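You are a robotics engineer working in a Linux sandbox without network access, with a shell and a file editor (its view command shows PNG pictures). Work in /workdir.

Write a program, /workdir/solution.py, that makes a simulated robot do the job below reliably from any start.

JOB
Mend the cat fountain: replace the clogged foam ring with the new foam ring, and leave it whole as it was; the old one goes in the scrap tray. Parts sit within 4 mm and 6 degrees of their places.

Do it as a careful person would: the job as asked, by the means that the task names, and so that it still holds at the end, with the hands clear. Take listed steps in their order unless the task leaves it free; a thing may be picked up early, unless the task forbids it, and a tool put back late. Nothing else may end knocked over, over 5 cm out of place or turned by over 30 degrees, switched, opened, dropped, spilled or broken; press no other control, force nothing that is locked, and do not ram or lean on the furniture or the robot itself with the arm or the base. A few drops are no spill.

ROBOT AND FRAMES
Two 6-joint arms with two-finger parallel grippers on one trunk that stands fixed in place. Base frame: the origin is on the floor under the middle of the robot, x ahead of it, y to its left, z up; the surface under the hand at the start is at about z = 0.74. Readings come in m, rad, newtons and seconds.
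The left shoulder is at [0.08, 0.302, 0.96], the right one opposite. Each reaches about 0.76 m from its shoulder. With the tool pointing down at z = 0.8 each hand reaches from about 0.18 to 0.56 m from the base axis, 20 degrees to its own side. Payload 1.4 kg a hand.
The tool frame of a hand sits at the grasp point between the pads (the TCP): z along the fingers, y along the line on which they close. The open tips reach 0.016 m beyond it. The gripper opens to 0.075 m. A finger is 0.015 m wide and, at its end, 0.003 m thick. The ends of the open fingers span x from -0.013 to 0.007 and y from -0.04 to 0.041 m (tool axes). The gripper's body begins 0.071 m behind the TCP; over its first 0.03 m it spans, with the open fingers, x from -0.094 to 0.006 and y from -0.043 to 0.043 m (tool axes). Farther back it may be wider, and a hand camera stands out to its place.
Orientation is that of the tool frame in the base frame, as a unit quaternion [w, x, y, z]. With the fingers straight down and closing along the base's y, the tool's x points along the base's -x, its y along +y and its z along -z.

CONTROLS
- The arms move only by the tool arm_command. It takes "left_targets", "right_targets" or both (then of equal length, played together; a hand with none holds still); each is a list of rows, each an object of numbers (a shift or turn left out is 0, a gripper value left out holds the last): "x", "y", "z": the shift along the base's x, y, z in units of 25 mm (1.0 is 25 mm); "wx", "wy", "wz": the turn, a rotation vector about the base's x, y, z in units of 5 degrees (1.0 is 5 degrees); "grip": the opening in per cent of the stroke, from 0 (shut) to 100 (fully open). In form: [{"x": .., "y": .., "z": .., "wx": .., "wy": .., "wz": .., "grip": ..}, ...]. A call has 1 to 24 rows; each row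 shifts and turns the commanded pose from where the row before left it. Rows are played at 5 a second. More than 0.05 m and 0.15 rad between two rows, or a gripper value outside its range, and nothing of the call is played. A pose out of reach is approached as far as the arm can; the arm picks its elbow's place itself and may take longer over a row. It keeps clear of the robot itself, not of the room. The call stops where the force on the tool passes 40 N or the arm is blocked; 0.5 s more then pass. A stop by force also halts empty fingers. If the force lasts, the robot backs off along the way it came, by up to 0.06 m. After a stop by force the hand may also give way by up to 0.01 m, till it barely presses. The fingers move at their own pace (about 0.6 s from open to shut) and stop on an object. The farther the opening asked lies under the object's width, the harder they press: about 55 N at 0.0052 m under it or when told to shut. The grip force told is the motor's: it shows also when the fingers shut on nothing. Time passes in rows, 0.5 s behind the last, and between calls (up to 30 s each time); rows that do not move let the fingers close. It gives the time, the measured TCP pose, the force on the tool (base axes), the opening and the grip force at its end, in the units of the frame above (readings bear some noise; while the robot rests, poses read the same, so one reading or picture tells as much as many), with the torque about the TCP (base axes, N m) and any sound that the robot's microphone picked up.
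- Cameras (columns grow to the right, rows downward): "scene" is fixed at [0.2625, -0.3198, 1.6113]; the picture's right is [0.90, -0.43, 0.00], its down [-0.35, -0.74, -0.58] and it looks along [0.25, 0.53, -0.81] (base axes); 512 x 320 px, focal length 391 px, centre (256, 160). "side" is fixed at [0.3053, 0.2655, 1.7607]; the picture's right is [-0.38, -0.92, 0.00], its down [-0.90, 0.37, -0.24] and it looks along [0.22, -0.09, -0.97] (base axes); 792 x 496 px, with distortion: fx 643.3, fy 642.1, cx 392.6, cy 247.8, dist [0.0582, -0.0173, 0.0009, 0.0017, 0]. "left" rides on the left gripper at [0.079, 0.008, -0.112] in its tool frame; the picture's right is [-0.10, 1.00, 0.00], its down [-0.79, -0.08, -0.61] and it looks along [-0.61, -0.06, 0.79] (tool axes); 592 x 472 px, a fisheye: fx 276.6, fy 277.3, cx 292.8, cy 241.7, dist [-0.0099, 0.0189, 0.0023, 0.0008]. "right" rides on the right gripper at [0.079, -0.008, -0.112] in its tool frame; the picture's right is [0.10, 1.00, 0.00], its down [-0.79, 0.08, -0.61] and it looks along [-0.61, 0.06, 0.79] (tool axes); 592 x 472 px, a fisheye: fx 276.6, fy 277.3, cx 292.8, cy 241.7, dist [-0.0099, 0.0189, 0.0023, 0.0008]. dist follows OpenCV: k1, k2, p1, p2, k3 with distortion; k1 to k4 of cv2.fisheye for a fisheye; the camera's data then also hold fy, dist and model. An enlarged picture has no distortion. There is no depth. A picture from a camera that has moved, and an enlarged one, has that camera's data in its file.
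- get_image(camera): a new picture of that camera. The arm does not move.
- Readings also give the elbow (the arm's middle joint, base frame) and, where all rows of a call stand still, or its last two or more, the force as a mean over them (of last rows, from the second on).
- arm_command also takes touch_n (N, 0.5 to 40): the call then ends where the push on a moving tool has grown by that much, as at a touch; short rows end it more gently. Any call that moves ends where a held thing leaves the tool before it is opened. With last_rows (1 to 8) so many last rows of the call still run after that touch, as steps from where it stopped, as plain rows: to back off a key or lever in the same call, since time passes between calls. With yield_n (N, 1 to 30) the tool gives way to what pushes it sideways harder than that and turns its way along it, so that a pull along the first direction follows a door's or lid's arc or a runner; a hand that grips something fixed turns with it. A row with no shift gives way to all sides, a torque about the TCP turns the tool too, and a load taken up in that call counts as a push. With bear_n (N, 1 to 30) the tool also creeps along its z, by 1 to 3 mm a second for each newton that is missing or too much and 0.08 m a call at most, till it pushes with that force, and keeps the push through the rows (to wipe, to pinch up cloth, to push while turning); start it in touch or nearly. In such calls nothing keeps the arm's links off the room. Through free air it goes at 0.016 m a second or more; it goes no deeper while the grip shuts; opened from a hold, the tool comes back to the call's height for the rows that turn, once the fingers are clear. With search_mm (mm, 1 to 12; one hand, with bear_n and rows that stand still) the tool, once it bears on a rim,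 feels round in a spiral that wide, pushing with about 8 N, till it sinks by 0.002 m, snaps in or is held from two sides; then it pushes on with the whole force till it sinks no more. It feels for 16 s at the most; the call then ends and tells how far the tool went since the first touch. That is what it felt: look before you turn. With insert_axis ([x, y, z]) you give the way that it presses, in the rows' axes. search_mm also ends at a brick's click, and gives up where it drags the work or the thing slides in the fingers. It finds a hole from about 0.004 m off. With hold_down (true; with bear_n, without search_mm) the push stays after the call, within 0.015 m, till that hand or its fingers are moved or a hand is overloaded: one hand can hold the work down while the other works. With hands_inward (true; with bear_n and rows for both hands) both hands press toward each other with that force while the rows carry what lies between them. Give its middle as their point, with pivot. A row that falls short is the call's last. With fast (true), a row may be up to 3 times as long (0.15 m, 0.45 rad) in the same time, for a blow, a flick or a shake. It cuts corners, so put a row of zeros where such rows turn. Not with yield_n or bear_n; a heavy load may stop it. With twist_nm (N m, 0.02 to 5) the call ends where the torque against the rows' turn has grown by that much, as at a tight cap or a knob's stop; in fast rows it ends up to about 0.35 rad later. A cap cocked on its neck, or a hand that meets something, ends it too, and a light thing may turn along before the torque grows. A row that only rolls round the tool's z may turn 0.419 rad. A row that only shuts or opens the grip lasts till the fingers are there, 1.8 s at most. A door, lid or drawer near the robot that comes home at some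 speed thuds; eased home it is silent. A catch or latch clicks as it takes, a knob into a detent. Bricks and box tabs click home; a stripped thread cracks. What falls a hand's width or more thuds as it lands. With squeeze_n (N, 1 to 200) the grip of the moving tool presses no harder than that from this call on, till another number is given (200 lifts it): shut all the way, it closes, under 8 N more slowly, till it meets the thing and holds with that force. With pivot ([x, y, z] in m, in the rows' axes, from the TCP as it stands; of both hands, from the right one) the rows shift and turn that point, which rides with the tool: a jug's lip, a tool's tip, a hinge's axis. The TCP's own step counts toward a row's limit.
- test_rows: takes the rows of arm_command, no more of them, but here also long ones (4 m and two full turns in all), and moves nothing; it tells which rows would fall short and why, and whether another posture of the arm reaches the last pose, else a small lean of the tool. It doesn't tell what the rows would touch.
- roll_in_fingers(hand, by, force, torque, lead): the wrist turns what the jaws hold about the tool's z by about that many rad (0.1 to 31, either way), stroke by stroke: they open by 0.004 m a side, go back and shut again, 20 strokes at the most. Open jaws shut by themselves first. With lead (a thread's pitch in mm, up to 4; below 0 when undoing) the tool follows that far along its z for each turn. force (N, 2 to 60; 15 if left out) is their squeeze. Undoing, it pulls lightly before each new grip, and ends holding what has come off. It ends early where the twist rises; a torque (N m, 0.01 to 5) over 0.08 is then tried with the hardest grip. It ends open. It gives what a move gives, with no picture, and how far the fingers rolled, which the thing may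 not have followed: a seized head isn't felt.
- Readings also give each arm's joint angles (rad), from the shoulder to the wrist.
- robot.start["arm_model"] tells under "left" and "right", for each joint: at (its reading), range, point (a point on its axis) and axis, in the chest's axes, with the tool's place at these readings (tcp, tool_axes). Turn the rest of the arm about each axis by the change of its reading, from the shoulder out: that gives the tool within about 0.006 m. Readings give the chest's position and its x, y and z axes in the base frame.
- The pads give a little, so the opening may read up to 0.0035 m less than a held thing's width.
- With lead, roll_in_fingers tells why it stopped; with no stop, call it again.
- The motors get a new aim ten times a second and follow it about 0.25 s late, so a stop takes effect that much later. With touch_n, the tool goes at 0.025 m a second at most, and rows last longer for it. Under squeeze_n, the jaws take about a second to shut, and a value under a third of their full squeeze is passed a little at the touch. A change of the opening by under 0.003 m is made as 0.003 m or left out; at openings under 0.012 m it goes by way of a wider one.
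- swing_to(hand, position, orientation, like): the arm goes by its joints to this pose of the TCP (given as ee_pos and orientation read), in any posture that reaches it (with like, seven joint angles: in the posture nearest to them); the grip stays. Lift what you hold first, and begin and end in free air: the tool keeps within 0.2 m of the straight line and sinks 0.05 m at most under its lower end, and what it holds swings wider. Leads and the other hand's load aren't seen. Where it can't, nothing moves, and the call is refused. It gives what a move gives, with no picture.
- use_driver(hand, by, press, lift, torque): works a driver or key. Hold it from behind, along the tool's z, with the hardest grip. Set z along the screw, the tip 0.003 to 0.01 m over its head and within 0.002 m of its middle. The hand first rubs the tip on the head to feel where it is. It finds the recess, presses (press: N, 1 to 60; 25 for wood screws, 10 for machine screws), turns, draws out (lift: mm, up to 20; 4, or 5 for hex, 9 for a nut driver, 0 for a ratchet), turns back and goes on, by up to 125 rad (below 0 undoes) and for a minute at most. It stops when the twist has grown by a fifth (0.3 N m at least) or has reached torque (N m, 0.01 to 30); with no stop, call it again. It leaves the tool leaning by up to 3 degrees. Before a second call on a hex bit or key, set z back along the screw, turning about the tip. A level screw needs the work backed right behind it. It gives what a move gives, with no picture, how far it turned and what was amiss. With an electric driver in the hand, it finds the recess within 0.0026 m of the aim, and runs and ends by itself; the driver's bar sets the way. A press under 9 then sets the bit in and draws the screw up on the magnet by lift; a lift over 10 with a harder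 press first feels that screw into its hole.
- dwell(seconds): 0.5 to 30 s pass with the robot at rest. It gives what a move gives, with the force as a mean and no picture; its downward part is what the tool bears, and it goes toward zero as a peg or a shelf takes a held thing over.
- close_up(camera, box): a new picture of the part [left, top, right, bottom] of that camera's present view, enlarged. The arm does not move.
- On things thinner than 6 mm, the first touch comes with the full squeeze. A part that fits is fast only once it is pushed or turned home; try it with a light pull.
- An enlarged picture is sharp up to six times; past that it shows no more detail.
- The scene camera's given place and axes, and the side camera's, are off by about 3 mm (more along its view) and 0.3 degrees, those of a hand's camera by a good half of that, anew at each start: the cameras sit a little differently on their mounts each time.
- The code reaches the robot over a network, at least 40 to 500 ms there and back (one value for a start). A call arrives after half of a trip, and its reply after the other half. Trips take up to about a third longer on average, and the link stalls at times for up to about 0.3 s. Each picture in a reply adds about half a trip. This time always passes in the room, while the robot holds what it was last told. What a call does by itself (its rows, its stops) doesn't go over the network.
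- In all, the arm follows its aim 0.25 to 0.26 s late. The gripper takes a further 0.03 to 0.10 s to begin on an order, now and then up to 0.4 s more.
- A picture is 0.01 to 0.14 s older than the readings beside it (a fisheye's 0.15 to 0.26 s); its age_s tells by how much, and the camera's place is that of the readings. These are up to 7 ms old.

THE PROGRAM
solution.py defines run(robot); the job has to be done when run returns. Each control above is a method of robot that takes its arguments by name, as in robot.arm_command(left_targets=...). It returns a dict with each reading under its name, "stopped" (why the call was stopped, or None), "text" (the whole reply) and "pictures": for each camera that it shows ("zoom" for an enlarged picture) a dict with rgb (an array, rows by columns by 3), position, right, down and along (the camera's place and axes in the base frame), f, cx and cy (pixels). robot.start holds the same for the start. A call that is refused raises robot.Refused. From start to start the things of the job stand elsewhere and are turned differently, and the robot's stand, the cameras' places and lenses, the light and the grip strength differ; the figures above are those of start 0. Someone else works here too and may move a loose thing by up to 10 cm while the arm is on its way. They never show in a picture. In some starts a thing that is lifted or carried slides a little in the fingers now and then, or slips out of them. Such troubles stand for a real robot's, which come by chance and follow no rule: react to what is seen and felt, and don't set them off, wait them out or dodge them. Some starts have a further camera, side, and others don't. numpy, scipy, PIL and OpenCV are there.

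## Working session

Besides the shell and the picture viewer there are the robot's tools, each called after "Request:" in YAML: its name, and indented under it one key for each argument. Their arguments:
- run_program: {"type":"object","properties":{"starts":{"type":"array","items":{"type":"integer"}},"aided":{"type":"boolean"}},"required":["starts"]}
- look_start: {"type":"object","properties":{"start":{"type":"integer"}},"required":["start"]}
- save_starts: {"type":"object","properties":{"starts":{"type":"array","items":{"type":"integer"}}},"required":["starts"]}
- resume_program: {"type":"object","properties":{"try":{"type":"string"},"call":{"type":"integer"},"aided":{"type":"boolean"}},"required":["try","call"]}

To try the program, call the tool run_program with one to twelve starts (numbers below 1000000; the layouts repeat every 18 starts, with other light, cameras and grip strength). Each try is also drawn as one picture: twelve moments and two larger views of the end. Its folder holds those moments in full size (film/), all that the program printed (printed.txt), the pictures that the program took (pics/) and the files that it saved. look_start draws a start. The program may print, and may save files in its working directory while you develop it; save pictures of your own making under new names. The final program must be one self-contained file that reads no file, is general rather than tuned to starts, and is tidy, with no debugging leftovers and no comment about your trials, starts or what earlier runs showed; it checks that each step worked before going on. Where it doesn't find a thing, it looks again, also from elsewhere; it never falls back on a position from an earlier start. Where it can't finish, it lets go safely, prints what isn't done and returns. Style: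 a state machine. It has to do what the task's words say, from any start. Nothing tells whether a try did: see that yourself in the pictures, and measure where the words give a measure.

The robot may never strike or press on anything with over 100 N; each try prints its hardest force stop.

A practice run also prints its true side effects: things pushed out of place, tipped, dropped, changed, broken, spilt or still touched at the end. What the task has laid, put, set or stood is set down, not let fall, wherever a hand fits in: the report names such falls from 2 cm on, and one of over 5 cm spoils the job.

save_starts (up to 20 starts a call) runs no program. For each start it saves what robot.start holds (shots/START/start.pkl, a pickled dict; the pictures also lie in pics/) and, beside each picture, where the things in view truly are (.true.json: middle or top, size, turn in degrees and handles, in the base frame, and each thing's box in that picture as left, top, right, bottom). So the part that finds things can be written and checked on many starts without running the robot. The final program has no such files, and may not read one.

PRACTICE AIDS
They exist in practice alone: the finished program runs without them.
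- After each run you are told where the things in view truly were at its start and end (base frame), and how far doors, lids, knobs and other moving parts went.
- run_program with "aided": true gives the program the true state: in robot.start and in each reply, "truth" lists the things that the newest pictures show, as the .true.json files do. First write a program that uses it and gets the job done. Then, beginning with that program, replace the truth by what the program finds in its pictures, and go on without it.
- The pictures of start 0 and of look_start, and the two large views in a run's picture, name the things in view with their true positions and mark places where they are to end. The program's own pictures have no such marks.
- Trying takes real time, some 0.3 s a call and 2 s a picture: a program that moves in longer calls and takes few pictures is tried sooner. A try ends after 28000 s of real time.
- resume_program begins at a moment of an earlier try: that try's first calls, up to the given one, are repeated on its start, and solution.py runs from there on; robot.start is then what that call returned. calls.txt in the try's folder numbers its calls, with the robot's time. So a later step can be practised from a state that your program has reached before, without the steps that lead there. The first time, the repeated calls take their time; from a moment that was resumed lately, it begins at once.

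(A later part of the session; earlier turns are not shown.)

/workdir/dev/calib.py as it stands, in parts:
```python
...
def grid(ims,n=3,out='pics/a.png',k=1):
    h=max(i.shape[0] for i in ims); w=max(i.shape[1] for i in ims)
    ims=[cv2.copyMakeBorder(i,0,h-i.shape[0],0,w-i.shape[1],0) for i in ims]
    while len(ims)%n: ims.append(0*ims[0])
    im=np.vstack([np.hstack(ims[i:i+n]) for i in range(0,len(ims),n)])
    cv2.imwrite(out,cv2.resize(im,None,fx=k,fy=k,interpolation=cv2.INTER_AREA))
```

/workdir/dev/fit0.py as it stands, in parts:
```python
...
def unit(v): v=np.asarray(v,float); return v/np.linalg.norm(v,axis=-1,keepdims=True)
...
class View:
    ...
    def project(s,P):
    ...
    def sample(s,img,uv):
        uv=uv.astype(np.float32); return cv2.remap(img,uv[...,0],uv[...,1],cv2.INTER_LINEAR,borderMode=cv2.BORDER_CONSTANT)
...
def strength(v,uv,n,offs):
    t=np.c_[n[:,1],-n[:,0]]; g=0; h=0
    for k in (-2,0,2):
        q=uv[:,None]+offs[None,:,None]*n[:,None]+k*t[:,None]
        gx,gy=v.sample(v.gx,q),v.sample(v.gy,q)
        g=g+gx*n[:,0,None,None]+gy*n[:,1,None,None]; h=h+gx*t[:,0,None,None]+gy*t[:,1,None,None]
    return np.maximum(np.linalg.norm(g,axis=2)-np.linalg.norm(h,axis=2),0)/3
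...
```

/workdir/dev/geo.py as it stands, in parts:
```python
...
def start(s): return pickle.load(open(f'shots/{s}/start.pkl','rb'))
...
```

```bash
cd /workdir; cat > dev/t4.py <<'EOF'
import sys,pickle; sys.path.insert(0,'dev')
from fit0 import *
from scipy.optimize import least_squares
D=pickle.load(open('dev/err.pkl','rb'))
rv=lambda v:Rot.from_rotvec(v).as_matrix()
def fk(m,q):
    R=np.eye(3);t=np.zeros(3);ax=[];pt=[]
    for j in (0,1,3,4,5,6):
        a=unit(m['axis'][j]);p=np.array(m['point'][j])
        ax.append(R@a);pt.append(R@p+t+[0,0,.96])
        Q=rv(a*(q[j]-m['at'][j])); t=R@(p-Q@p)+t; R=R@Q
    return R@m['tcp']+t+[0,0,.96],R@np.array(m['tool_axes']).T,np.array(ax),np.array(pt)
for s in D:
    m=pickle.load(open(f'shots/{s}/start.pkl','rb'))['arm_model']['left']
    E=D[s]; K=[fk(m,e['read']['left_joint angles']) for e in E]
    print('fk err',np.abs([k[0]-e['read']['left_ee_pos'] for k,e in zip(K,E)]).max(0))
    Q=np.array([e['read']['left_joint angles'] for e in E])[:,[0,1,3,4,5,6]]
    S=np.sign(np.diff(Q,axis=0,prepend=Q[:1]))
    for mode in ('off','off+mount','off+mount+bl','off+mount+bl+grav','off+mount+bl+base','off+mount+bl+gain'):
        def res(x,show=False):
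            r=[]
            for e,k,sg,q in zip(E,K,S,Q):
                dq=x[:6].copy()
                if 'bl' in mode: dq+=x[12:18]*sg
                if 'grav' in mode:
                    c=k[3][4]; dq+=x[18:24]*np.cross(c-k[3],[0,0,-1.]).__mul__(k[2]).sum(1)/.3
                if 'gain' in mode: dq+=x[18:24]*(q-Q.mean(0))
                R=np.eye(3);t=np.zeros(3)
                if 'base' in mode: R=rv(x[18:21]); t=x[21:24]*.3+k[3][0]-R@k[3][0]
                for a,p,d in zip(k[2],k[3],dq):
                    Qm=rv(a*d); t=R@(p-Qm@p)+t; R=R@Qm
                if 'mount' in mode:
                    cp,cR=e['cam']; Qm=rv(cR@x[6:9]*.1); t=R@(cp-Qm@cp+cR@x[9:12]*.05)+t; R=R@Qm
                h=e['o']+.08*e['a']
                r.append(np.r_[(R@h+t-e['F']-[0,0,.08])*1e3,np.degrees((R@e['a'])[:2])*3,(R@e['o2']+t-e['N'])*1e3*.3*(e['q2']>.6)])
            r=np.array(r)
            if show: print(mode,r.std(0).round(2),np.degrees(x[:6]).round(1),(x[9:12]*50).round(1),np.degrees(x[12:18]).round(2),np.degrees(x[18:24]).round(1))
            return np.r_[r.ravel(),x/.05]
        x=least_squares(res,np.zeros(24),loss='soft_l1').x; res(x,True)
EOF
python3 dev/t4.py
```

```text
fk err [0.00055449 0.0005158  0.0005101 ]
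off [0.71 0.93 1.06 0.47 0.32 0.52 0.88 0.61] [ 0.3  0.7  0.2  0.1  0.1 -5. ] [0. 0. 0.] [0. 0. 0. 0. 0. 0.] [0. 0. 0. 0. 0. 0.]
off+mount [0.73 0.8  1.01 0.47 0.32 0.52 0.88 0.62] [ 0.4  0.4  0.2  0.3  0.1 -4.9] [ 1.  -0.4  1.3] [0. 0. 0. 0. 0. 0.] [0. 0. 0. 0. 0. 0.]
off+mount+bl [0.59 0.56 0.72 0.4  0.31 0.5  0.91 0.55] [ 0.3  0.6 -0.1  0.5 -0.  -5. ] [ 0.4 -1.5  0.9] [-0.11 -0.11 -0.01 -0.08 -0.01 -0.02] [0. 0. 0. 0. 0. 0.]
off+mount+bl+grav [0.54 0.57 0.53 0.45 0.32 0.46 0.91 0.55] [ 0.4  0.6 -1.4  0.5 -0.  -5. ] [ 0.5 -2.1  1.3] [-0.12 -0.07 -0.02 -0.06 -0.02 -0.02] [-0.  -0.1  1.2  1.   0.   0.6]
off+mount+bl+base [0.49 0.53 0.45 0.38 0.32 0.47 0.9  0.57] [ 0.3  0.1  0.1  0.9 -0.1 -4.8] [-0.  -0.7 -1.4] [-0.12 -0.05 -0.02 -0.06 -0.03 -0.01] [ 0.2 -0.1 -0.3  0.8  0.3 -0.5]
off+mount+bl+gain [0.54 0.59 0.5  0.48 0.32 0.39 0.91 0.56] [ 0.3  0.5 -0.4  0.8 -0.  -5. ] [ 0.3 -2.6  1.4] [-0.11 -0.07 -0.01 -0.06 -0.01  0.04] [-0.4 -0.4 -0.2 -0.4 -0.4 -0.5]
fk err [0.00050177 0.00047482 0.00092087]
off [1.06 1.14 2.48 0.66 0.54 0.33 0.4  0.47] [-0.4 -2.5  3.  -3.7 -0.8  1.5] [0. 0. 0.] [0. 0. 0. 0. 0. 0.] [0. 0. 0. 0. 0. 0.]
off+mount [0.8  1.15 1.94 0.66 0.62 0.3  0.4  0.44] [-0.2 -1.3  1.9 -3.1 -0.8  1.6] [ 1.  -1.1 -3.3] [0. 0. 0. 0. 0. 0.] [0. 0. 0. 0. 0. 0.]
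off+mount+bl [0.75 0.68 1.61 0.67 0.5  0.3  0.36 0.37] [-0.2 -1.2  1.9 -3.2 -0.8  1.5] [ 0.6 -1.  -4. ] [-0.17 -0.   -0.12 -0.13 -0.11 -0.09] [0. 0. 0. 0. 0. 0.]
off+mount+bl+grav [0.61 0.66 0.62 0.74 0.47 0.3  0.34 0.31] [-0.3 -3.9  3.5 -3.7 -0.8  1.5] [ 0.8 -0.8 -1.8] [-0.15 -0.05 -0.06 -0.11 -0.09 -0.16] [-0.   1.5 -1.   0.5  0.   0.5]
off+mount+bl+base [0.6  0.52 0.58 0.57 0.37 0.29 0.37 0.33] [-0.3  1.4 -0.  -3.4 -1.1  1.4] [1.3 0.9 0.1] [-0.16 -0.05 -0.04 -0.08 -0.08 -0.13] [ 0.2 -1.1  0.3 -2.3 -0.   0.1]
off+mount+bl+gain [0.62 0.58 0.55 0.74 0.45 0.31 0.35 0.3 ] [-0.3 -2.3  2.6 -3.2 -0.9  1.4] [ 0.8 -1.4  0.3] [-0.16 -0.06 -0.05 -0.1  -0.08 -0.13] [ 0.8  1.5 -0.  -0.3 -0.1 -0.1]
```

```bash
cd /workdir
cat > dev/t5.py <<'EOF'
import sys; sys.path.insert(0,'dev')
from calib import *
from geo import start
def tool(d,side):
    q=d[side+'_orientation']; return np.array(d[side+'_ee_pos']),Rot.from_quat([q[1],q[2],q[3],q[0]]).as_matrix()
L=pickle.load(open(f'runs/004_start5/log.pkl','rb'))
l=L[1]; ims=[]
for s,side in ((4,'left'),(4,'right'),(7,'left'),(9,'right')):
    d=start(s); v=View(d['pictures'][side]); p,R=tool(d,side)
    print(((v.pos-p)@R).round(4),(R.T@v.R).round(3).T.tolist(),v.pic['f'],v.pic['cx'],v.pic['cy'])
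    k=3; im=cv2.resize((255*(v.rgb[:,:,::-1]/255.)**.55).astype(np.uint8),None,fx=k,fy=k,interpolation=cv2.INTER_CUBIC)
    for sg in (1,-1):
        for P,col in (([[-.007,.0375,.016],[.007,.0375,.016],[.007,.0375,-.05]],(0,0,255)),([[-.007,.0375,.016],[-.013,.0375,0],[-.03,.0375,-.02],[-.05,.0375,-.04]],(0,255,0))):
            for u in v.project(p+(np.array(P)*[1,sg,1])@R.T): cv2.circle(im,tuple(np.round((u+.5)*k).astype(int)),3,col,-1)
    ims.append(im[170*k:400*k,90*k:500*k])
grid(ims,2,k=.75)
EOF
python3 dev/t5.py
```

```text
[ 0.0796  0.0078 -0.1136] [[-0.098, 0.995, 0.001], [-0.787, -0.077, -0.612], [-0.609, -0.061, 0.791]] 276.6 292.8 241.7
[ 0.08   -0.0078 -0.1118] [[0.096, 0.995, 0.002], [-0.788, 0.077, -0.611], [-0.609, 0.058, 0.791]] 276.6 292.8 241.7
[ 0.0794  0.0076 -0.1133] [[-0.096, 0.995, -0.0], [-0.787, -0.076, -0.612], [-0.609, -0.059, 0.791]] 276.6 292.8 241.7
[ 0.0793 -0.007  -0.1123] [[0.097, 0.995, -0.0], [-0.788, 0.076, -0.611], [-0.608, 0.059, 0.792]] 276.6 292.8 241.7
```

View /workdir/pics/a.png

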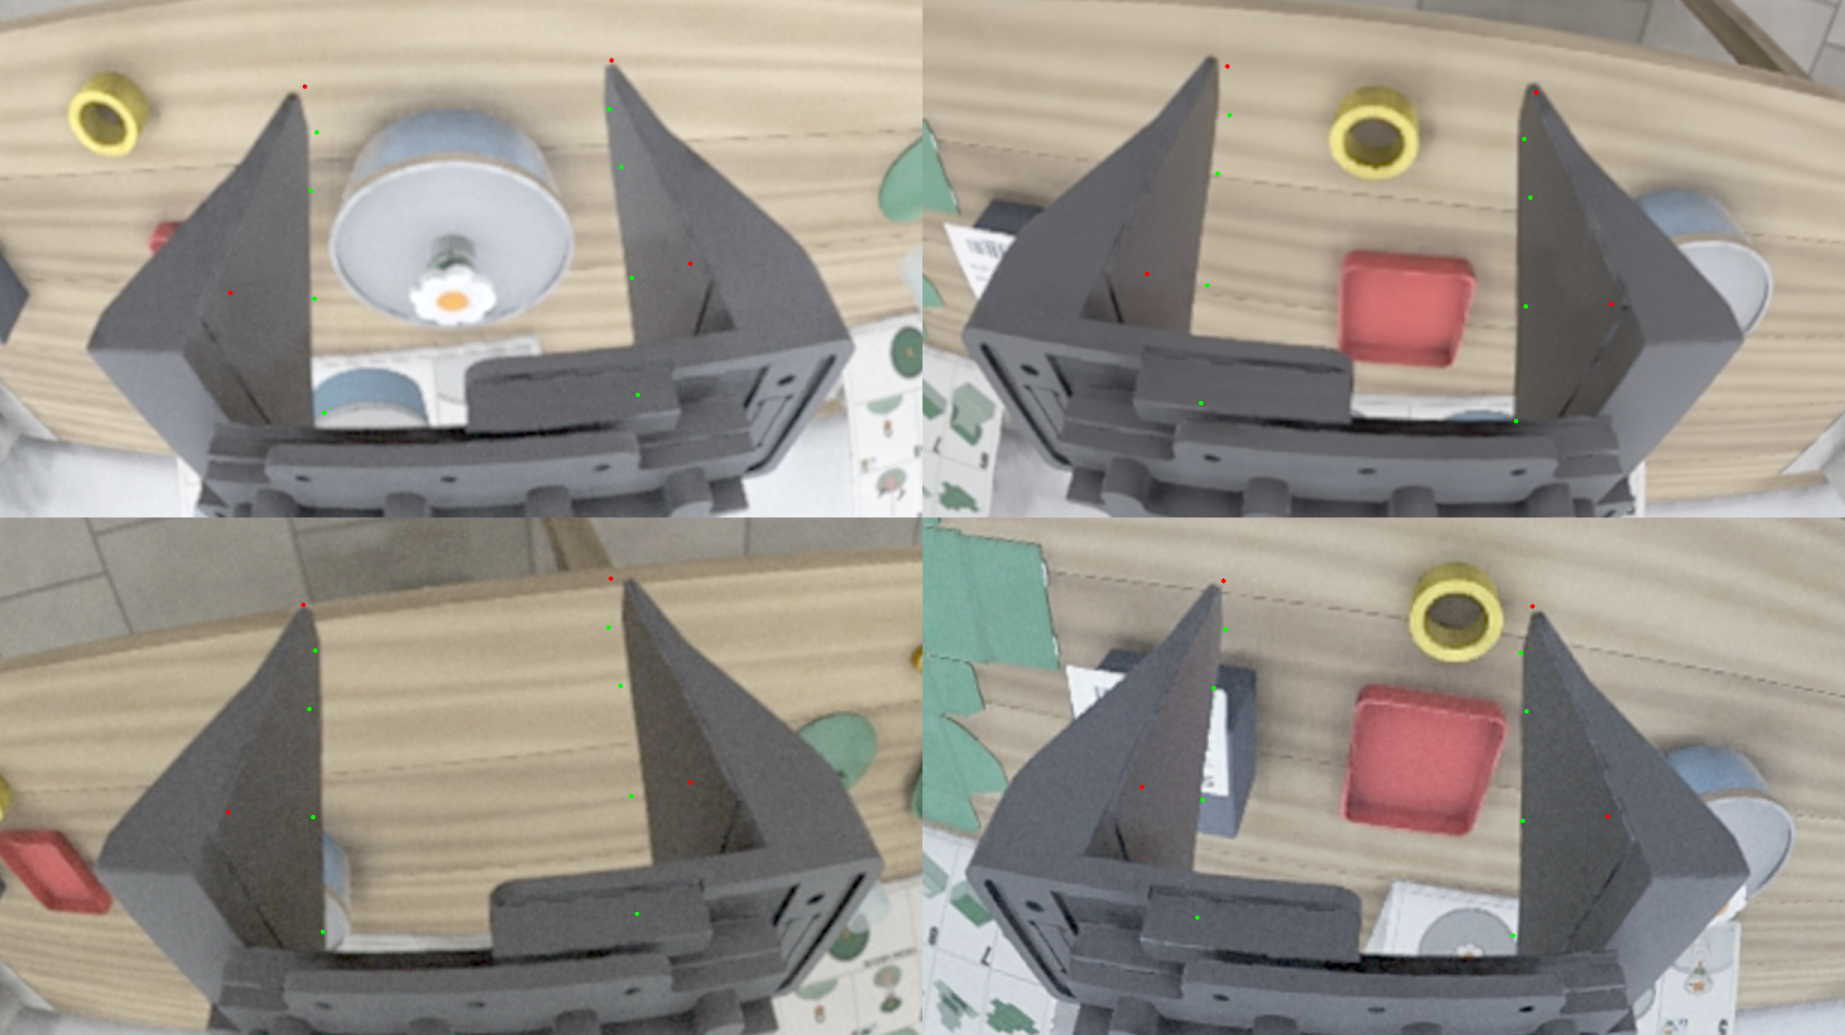

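```bash
cd /workdir; cat > dev/t6.py <<'EOF'
import sys; sys.path.insert(0,'dev')
from calib import *
from geo import start
def tool(d,side):
    q=d[side+'_orientation']; return np.array(d[side+'_ee_pos']),Rot.from_quat([q[1],q[2],q[3],q[0]]).as_matrix()
L=pickle.load(open(f'runs/004_start5/log.pkl','rb'))
A=[]
for l in L[:-1]:
    p,R=tool(l['read'],'left'); v=l['pic']; A.append(np.r_[(v['position']-p)@R, v['right']@R, v['along']@R])
print(np.round(A[0],4)); print(np.mean(A[1:],0).round(4),np.std(A[1:],0).round(4))
zo=np.array([.013,.009,.005,0,-.005,-.01,-.015,-.02,-.03]); zi=np.array([.010,.005,0,-.005,-.01,-.02,-.03])
VS=[]
for s in range(18):
    d=start(s)
    for side in ('left','right'):
        v=View(d['pictures'][side]); sg=1 if side=='left' else -1
        v.pos=np.array([.079,sg*.008,-.112]); r=unit([-.098*sg,.995,0]); al=unit([-.609,-.06*sg,.791]); r=unit(r-al*(r@al)); v.R=np.array([r,np.cross(al,r),al]).T
        VS.append(v)
def scan(v,P):
    uv=v.project(P); Lv=v.sample(v.lab,uv[None])[0][:,0]; g=np.diff(Lv); return g.argmax(),g.max()
T=np.zeros((36,3))
for it in range(4):
    O=[];I=[]
    for v,t in zip(VS,T):
        for sg in (1,-1):
            y=np.arange(.036,.075,.0001); O.append([y[scan(v,np.c_[0*y+.006,sg*y,0*y+z]-t)[0]] if it==0 else (lambda yy:yy[scan(v,np.c_[0*yy+.006,sg*yy,0*yy+z]-t)[0]])(om[k]+np.arange(-.003,.003,.0001)) for k,z in enumerate(zo)])
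            x=np.arange(.004,-.07,-.0001); I.append([x[scan(v,np.c_[x,0*x+sg*.0375,0*x+z]-t)[0]] if it==0 else (lambda xx:xx[scan(v,np.c_[xx,0*xx+sg*.0375,0*xx+z]-t)[0]])(im[k]-np.arange(-.012,.012,.0001)) for k,z in enumerate(zi)])
    om,im=np.median(O,0),np.median(I,0); print(om.round(4),im.round(4)); print('  sd',(1e3*np.median(abs(O-om),0)).round(1),(1e3*np.median(abs(I-im),0)).round(1))
    def dense(P):
        P=np.vstack([np.linspace(a,b,4,endpoint=False) for a,b in zip(P[:-1],P[1:])]); return P,unit(np.gradient(P,axis=0))
    parts=[dense(Q*[1,sg,1]) for Q in (np.c_[0*zo+.006,om,zo],np.c_[im,0*zi+.0375,zi]) for sg in (1,-1)]
    P=np.vstack([p[0] for p in parts]);D=np.vstack([p[1] for p in parts])
    for i,v in enumerate(VS):
        t=T[i]
        for W in (10,5,3,2,2):
            uv=v.project(P-t); tg=unit(v.project(P-t+1e-4*D)-uv); n=np.c_[-tg[:,1],tg[:,0]]
            offs=np.arange(-W,W+.01,.25); S=strength(v,uv,n,offs); d=offs[S.argmax(1)]
            J=np.stack([((v.project(P-t-1e-5*m)-uv)*n).sum(1)/1e-5 for m in np.eye(3)],1); x=np.zeros(3)
            for c in (W,W/2,W/4,W/6):
                w=1/(1+((d-J@x)/c)**2)**2; x=np.linalg.solve(J.T@(w[:,None]*J)+np.eye(3)*1e4,J.T@(w*d))
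            t=t+x
        T[i]=t
    print('mean',T.mean(0).round(4),'sd',T.std(0).round(4)); T-=T.mean(0)
print((T*1e3).round(1)[:12])
EOF
python3 dev/t6.py
```

```text
[ 0.0787  0.0073 -0.1137 -0.0965  0.9953 -0.0014 -0.6102 -0.0582  0.7902]
[ 7.820e-02  7.200e-03 -1.133e-01 -9.800e-02  9.952e-01 -7.000e-04
 -6.098e-01 -5.950e-02  7.903e-01] [0.0002 0.0003 0.0002 0.0007 0.0001 0.0009 0.0008 0.001  0.0006]
[0.0413 0.0414 0.042  0.043  0.044  0.0448 0.0466 0.0491 0.0531] [-0.0171 -0.0204 -0.0232 -0.0244 -0.0266 -0.0332 -0.0372]
  sd [1.3 1.3 1.2 1.1 1.1 1.4 1.5 1.9 1.7] [7.9 7.5 6.8 6.6 6.2 6.1 4.3]
mean [-0.0011  0.0005  0.0038] sd [0.0015 0.001  0.0014]
[0.041  0.0417 0.0424 0.0433 0.0441 0.0451 0.0469 0.049  0.053 ] [-0.0103 -0.0145 -0.0194 -0.0221 -0.0258 -0.0309 -0.0371]
  sd [0.6 0.6 0.6 0.5 0.5 0.6 0.6 0.4 0.6] [2.9 3.  3.9 2.6 3.3 2.6 2.4]
mean [-0.0004  0.0006  0.0018] sd [0.0015 0.001  0.0014]
[0.0409 0.0417 0.0426 0.0434 0.0442 0.0451 0.0469 0.049  0.053 ] [-0.0104 -0.0145 -0.019  -0.0221 -0.0252 -0.0311 -0.0371]
  sd [0.6 0.7 0.6 0.5 0.5 0.7 0.5 0.5 0.5] [3.  3.1 2.7 2.5 3.2 2.5 2.5]
mean [-0.0003  0.0006  0.0017] sd [0.0015 0.001  0.0014]
[0.041  0.0416 0.0425 0.0432 0.0442 0.045  0.0469 0.0489 0.0531] [-0.0102 -0.0141 -0.0192 -0.0221 -0.0252 -0.0309 -0.0366]
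  sd [0.6 0.6 0.5 0.5 0.4 0.6 0.6 0.6 0.5] [2.7 3.1 2.8 2.4 3.4 3.  2.3]
mean [-0.0003  0.0005  0.0016] sd [0.0015 0.001  0.0014]
[[-1.8 -0.3 -1.3]
 [-1.6  1.1  1.1]
 [ 1.2 -0.5  0.6]
 [ 2.7  0.  -2.2]
 [ 0.7 -0.6 -0.1]
 [-1.5 -0.   2.4]
 [ 2.1  0.9 -1.9]
 [ 0.9  0.7 -0.1]
 [ 1.   0.5 -1.9]
 [-1.1  1.6 -2. ]
 [ 1.  -1.2  1. ]
 [-1.1 -0.1  0.1]]
```

```bash
cd /workdir; cat > dev/t6.py <<'EOF'
import sys; sys.path.insert(0,'dev')
from calib import *
from geo import start
def tool(d,side):
    q=d[side+'_orientation']; return np.array(d[side+'_ee_pos']),Rot.from_quat([q[1],q[2],q[3],q[0]]).as_matrix()
zo=np.array([.013,.009,.005,0,-.005,-.01,-.015,-.02,-.03,-.04]); zi=np.array([.012,.008,.004,0,-.005,-.01,-.02,-.03])
def scan(v,P):
    uv=v.project(P); Lv=v.sample(v.lab,uv[None])[0][:,0]; g=np.convolve(np.diff(Lv),np.ones(7),'same'); return g.argmax()
for side in ('left','right'):
  VS=[];REP=[]
  for s in range(18):
    d=start(s); v=View(d['pictures'][side]); p,R=tool(d,side)
    v.pos=(v.pos-p)@R; v.R=R.T@v.R; VS.append(v); REP.append(v.pos)
  T=np.zeros((18,3))
  om=np.array([[0.041,0.0416,0.0425,0.0432,0.0442,0.045,0.0469,0.0489,0.0531,.058]]*2); im=np.array([[-.008,-.011,-.015,-0.0192,-0.0221,-0.0252,-0.0309,-0.0366]]*2)
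  for it in range(5):
    def dense(P):
        P=np.vstack([np.linspace(a,b,4,endpoint=False) for a,b in zip(P[:-1],P[1:])]); return P,unit(np.gradient(P,axis=0))
    parts=[dense(Q*[1,sg,1]) for k,sg in enumerate((1,-1)) for Q in (np.c_[0*zo+.006,om[k],zo],np.c_[im[k],0*zi+.0375,zi]) ]
    P=np.vstack([p[0] for p in parts]);D=np.vstack([p[1] for p in parts])
    for i,v in enumerate(VS):
        t=T[i]
        for W in (10,5,3,2,2):
            uv=v.project(P-t); tg=unit(v.project(P-t+1e-4*D)-uv); n=np.c_[-tg[:,1],tg[:,0]]
            offs=np.arange(-W,W+.01,.125); S=strength(v,uv,n,offs); d=offs[S.argmax(1)]
            J=np.stack([((v.project(P-t-1e-5*m)-uv)*n).sum(1)/1e-5 for m in np.eye(3)],1); x=np.zeros(3)
            for c in (W,W/2,W/4,W/6):
                w=1/(1+((d-J@x)/c)**2)**2; x=np.linalg.solve(J.T@(w[:,None]*J)+np.eye(3)*1e4,J.T@(w*d))
            t=t+x
        T[i]=t
    mean=T.mean(0); T-=mean
    O=[];I=[]
    for v,t in zip(VS,T):
        O.append([[(lambda yy:yy[scan(v,np.c_[0*yy+.006,sg*yy,0*yy+z]-t)])(om[j][k]+np.arange(-.003,.003,.00005)) for k,z in enumerate(zo)] for j,sg in enumerate((1,-1))])
        I.append([[(lambda xx:xx[scan(v,np.c_[xx,0*xx+sg*.0375,0*xx+z]-t)])(im[j][k]-np.arange(-.012,.012,.0002)) for k,z in enumerate(zi)] for j,sg in enumerate((1,-1))])
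    om,im=np.median(O,0),np.median(I,0)
  print(side,'mean',mean.round(4),'sd',T.std(0).round(4),'sd abs',(T+REP).std(0).round(4),np.mean(REP,0).round(4),np.std(REP,0).round(4))
  print((om*1e3).round(1),(im*1e3).round(1),sep='\n'); print('  sd',(1e3*np.median(abs(O-om),0)).mean().round(2),(1e3*np.median(abs(I-im),0)).mean().round(2))
EOF
python3 dev/t6.py
```

```text
left mean [-0.0002 -0.0001  0.0009] sd [0.0015 0.001  0.0012] sd abs [0.0015 0.0012 0.0012] [ 0.079   0.0078 -0.1135] [0.0004 0.0004 0.0002]
[[40.3 40.9 41.6 42.6 43.4 44.3 45.7 47.8 52.  56.1]
 [41.3 41.9 42.5 43.4 44.3 45.2 46.6 48.7 53.1 56.9]]
[[ -9.1 -12.8 -18.  -19.6 -22.9 -27.4 -29.5 -36.2]
 [ -4.3  -6.3 -11.5 -15.7 -18.7 -21.8 -28.6 -34.8]]
  sd 0.13 1.83
right mean [-0.0002  0.      0.0006] sd [0.0016 0.001  0.0017] sd abs [0.0016 0.0007 0.0016] [ 0.079  -0.0077 -0.1122] [0.0006 0.0007 0.0002]
[[40.  40.8 41.6 42.5 43.3 44.2 46.  48.2 52.2 56.5]
 [41.6 42.4 43.  43.9 44.7 45.6 47.2 49.5 53.6 57.6]]
[[-10.7 -15.2 -16.7 -20.6 -24.3 -28.3 -33.4 -40.7]
 [ -8.1  -6.3  -9.5 -13.3 -17.1 -18.9 -24.9 -30.9]]
  sd 0.16 1.45
```

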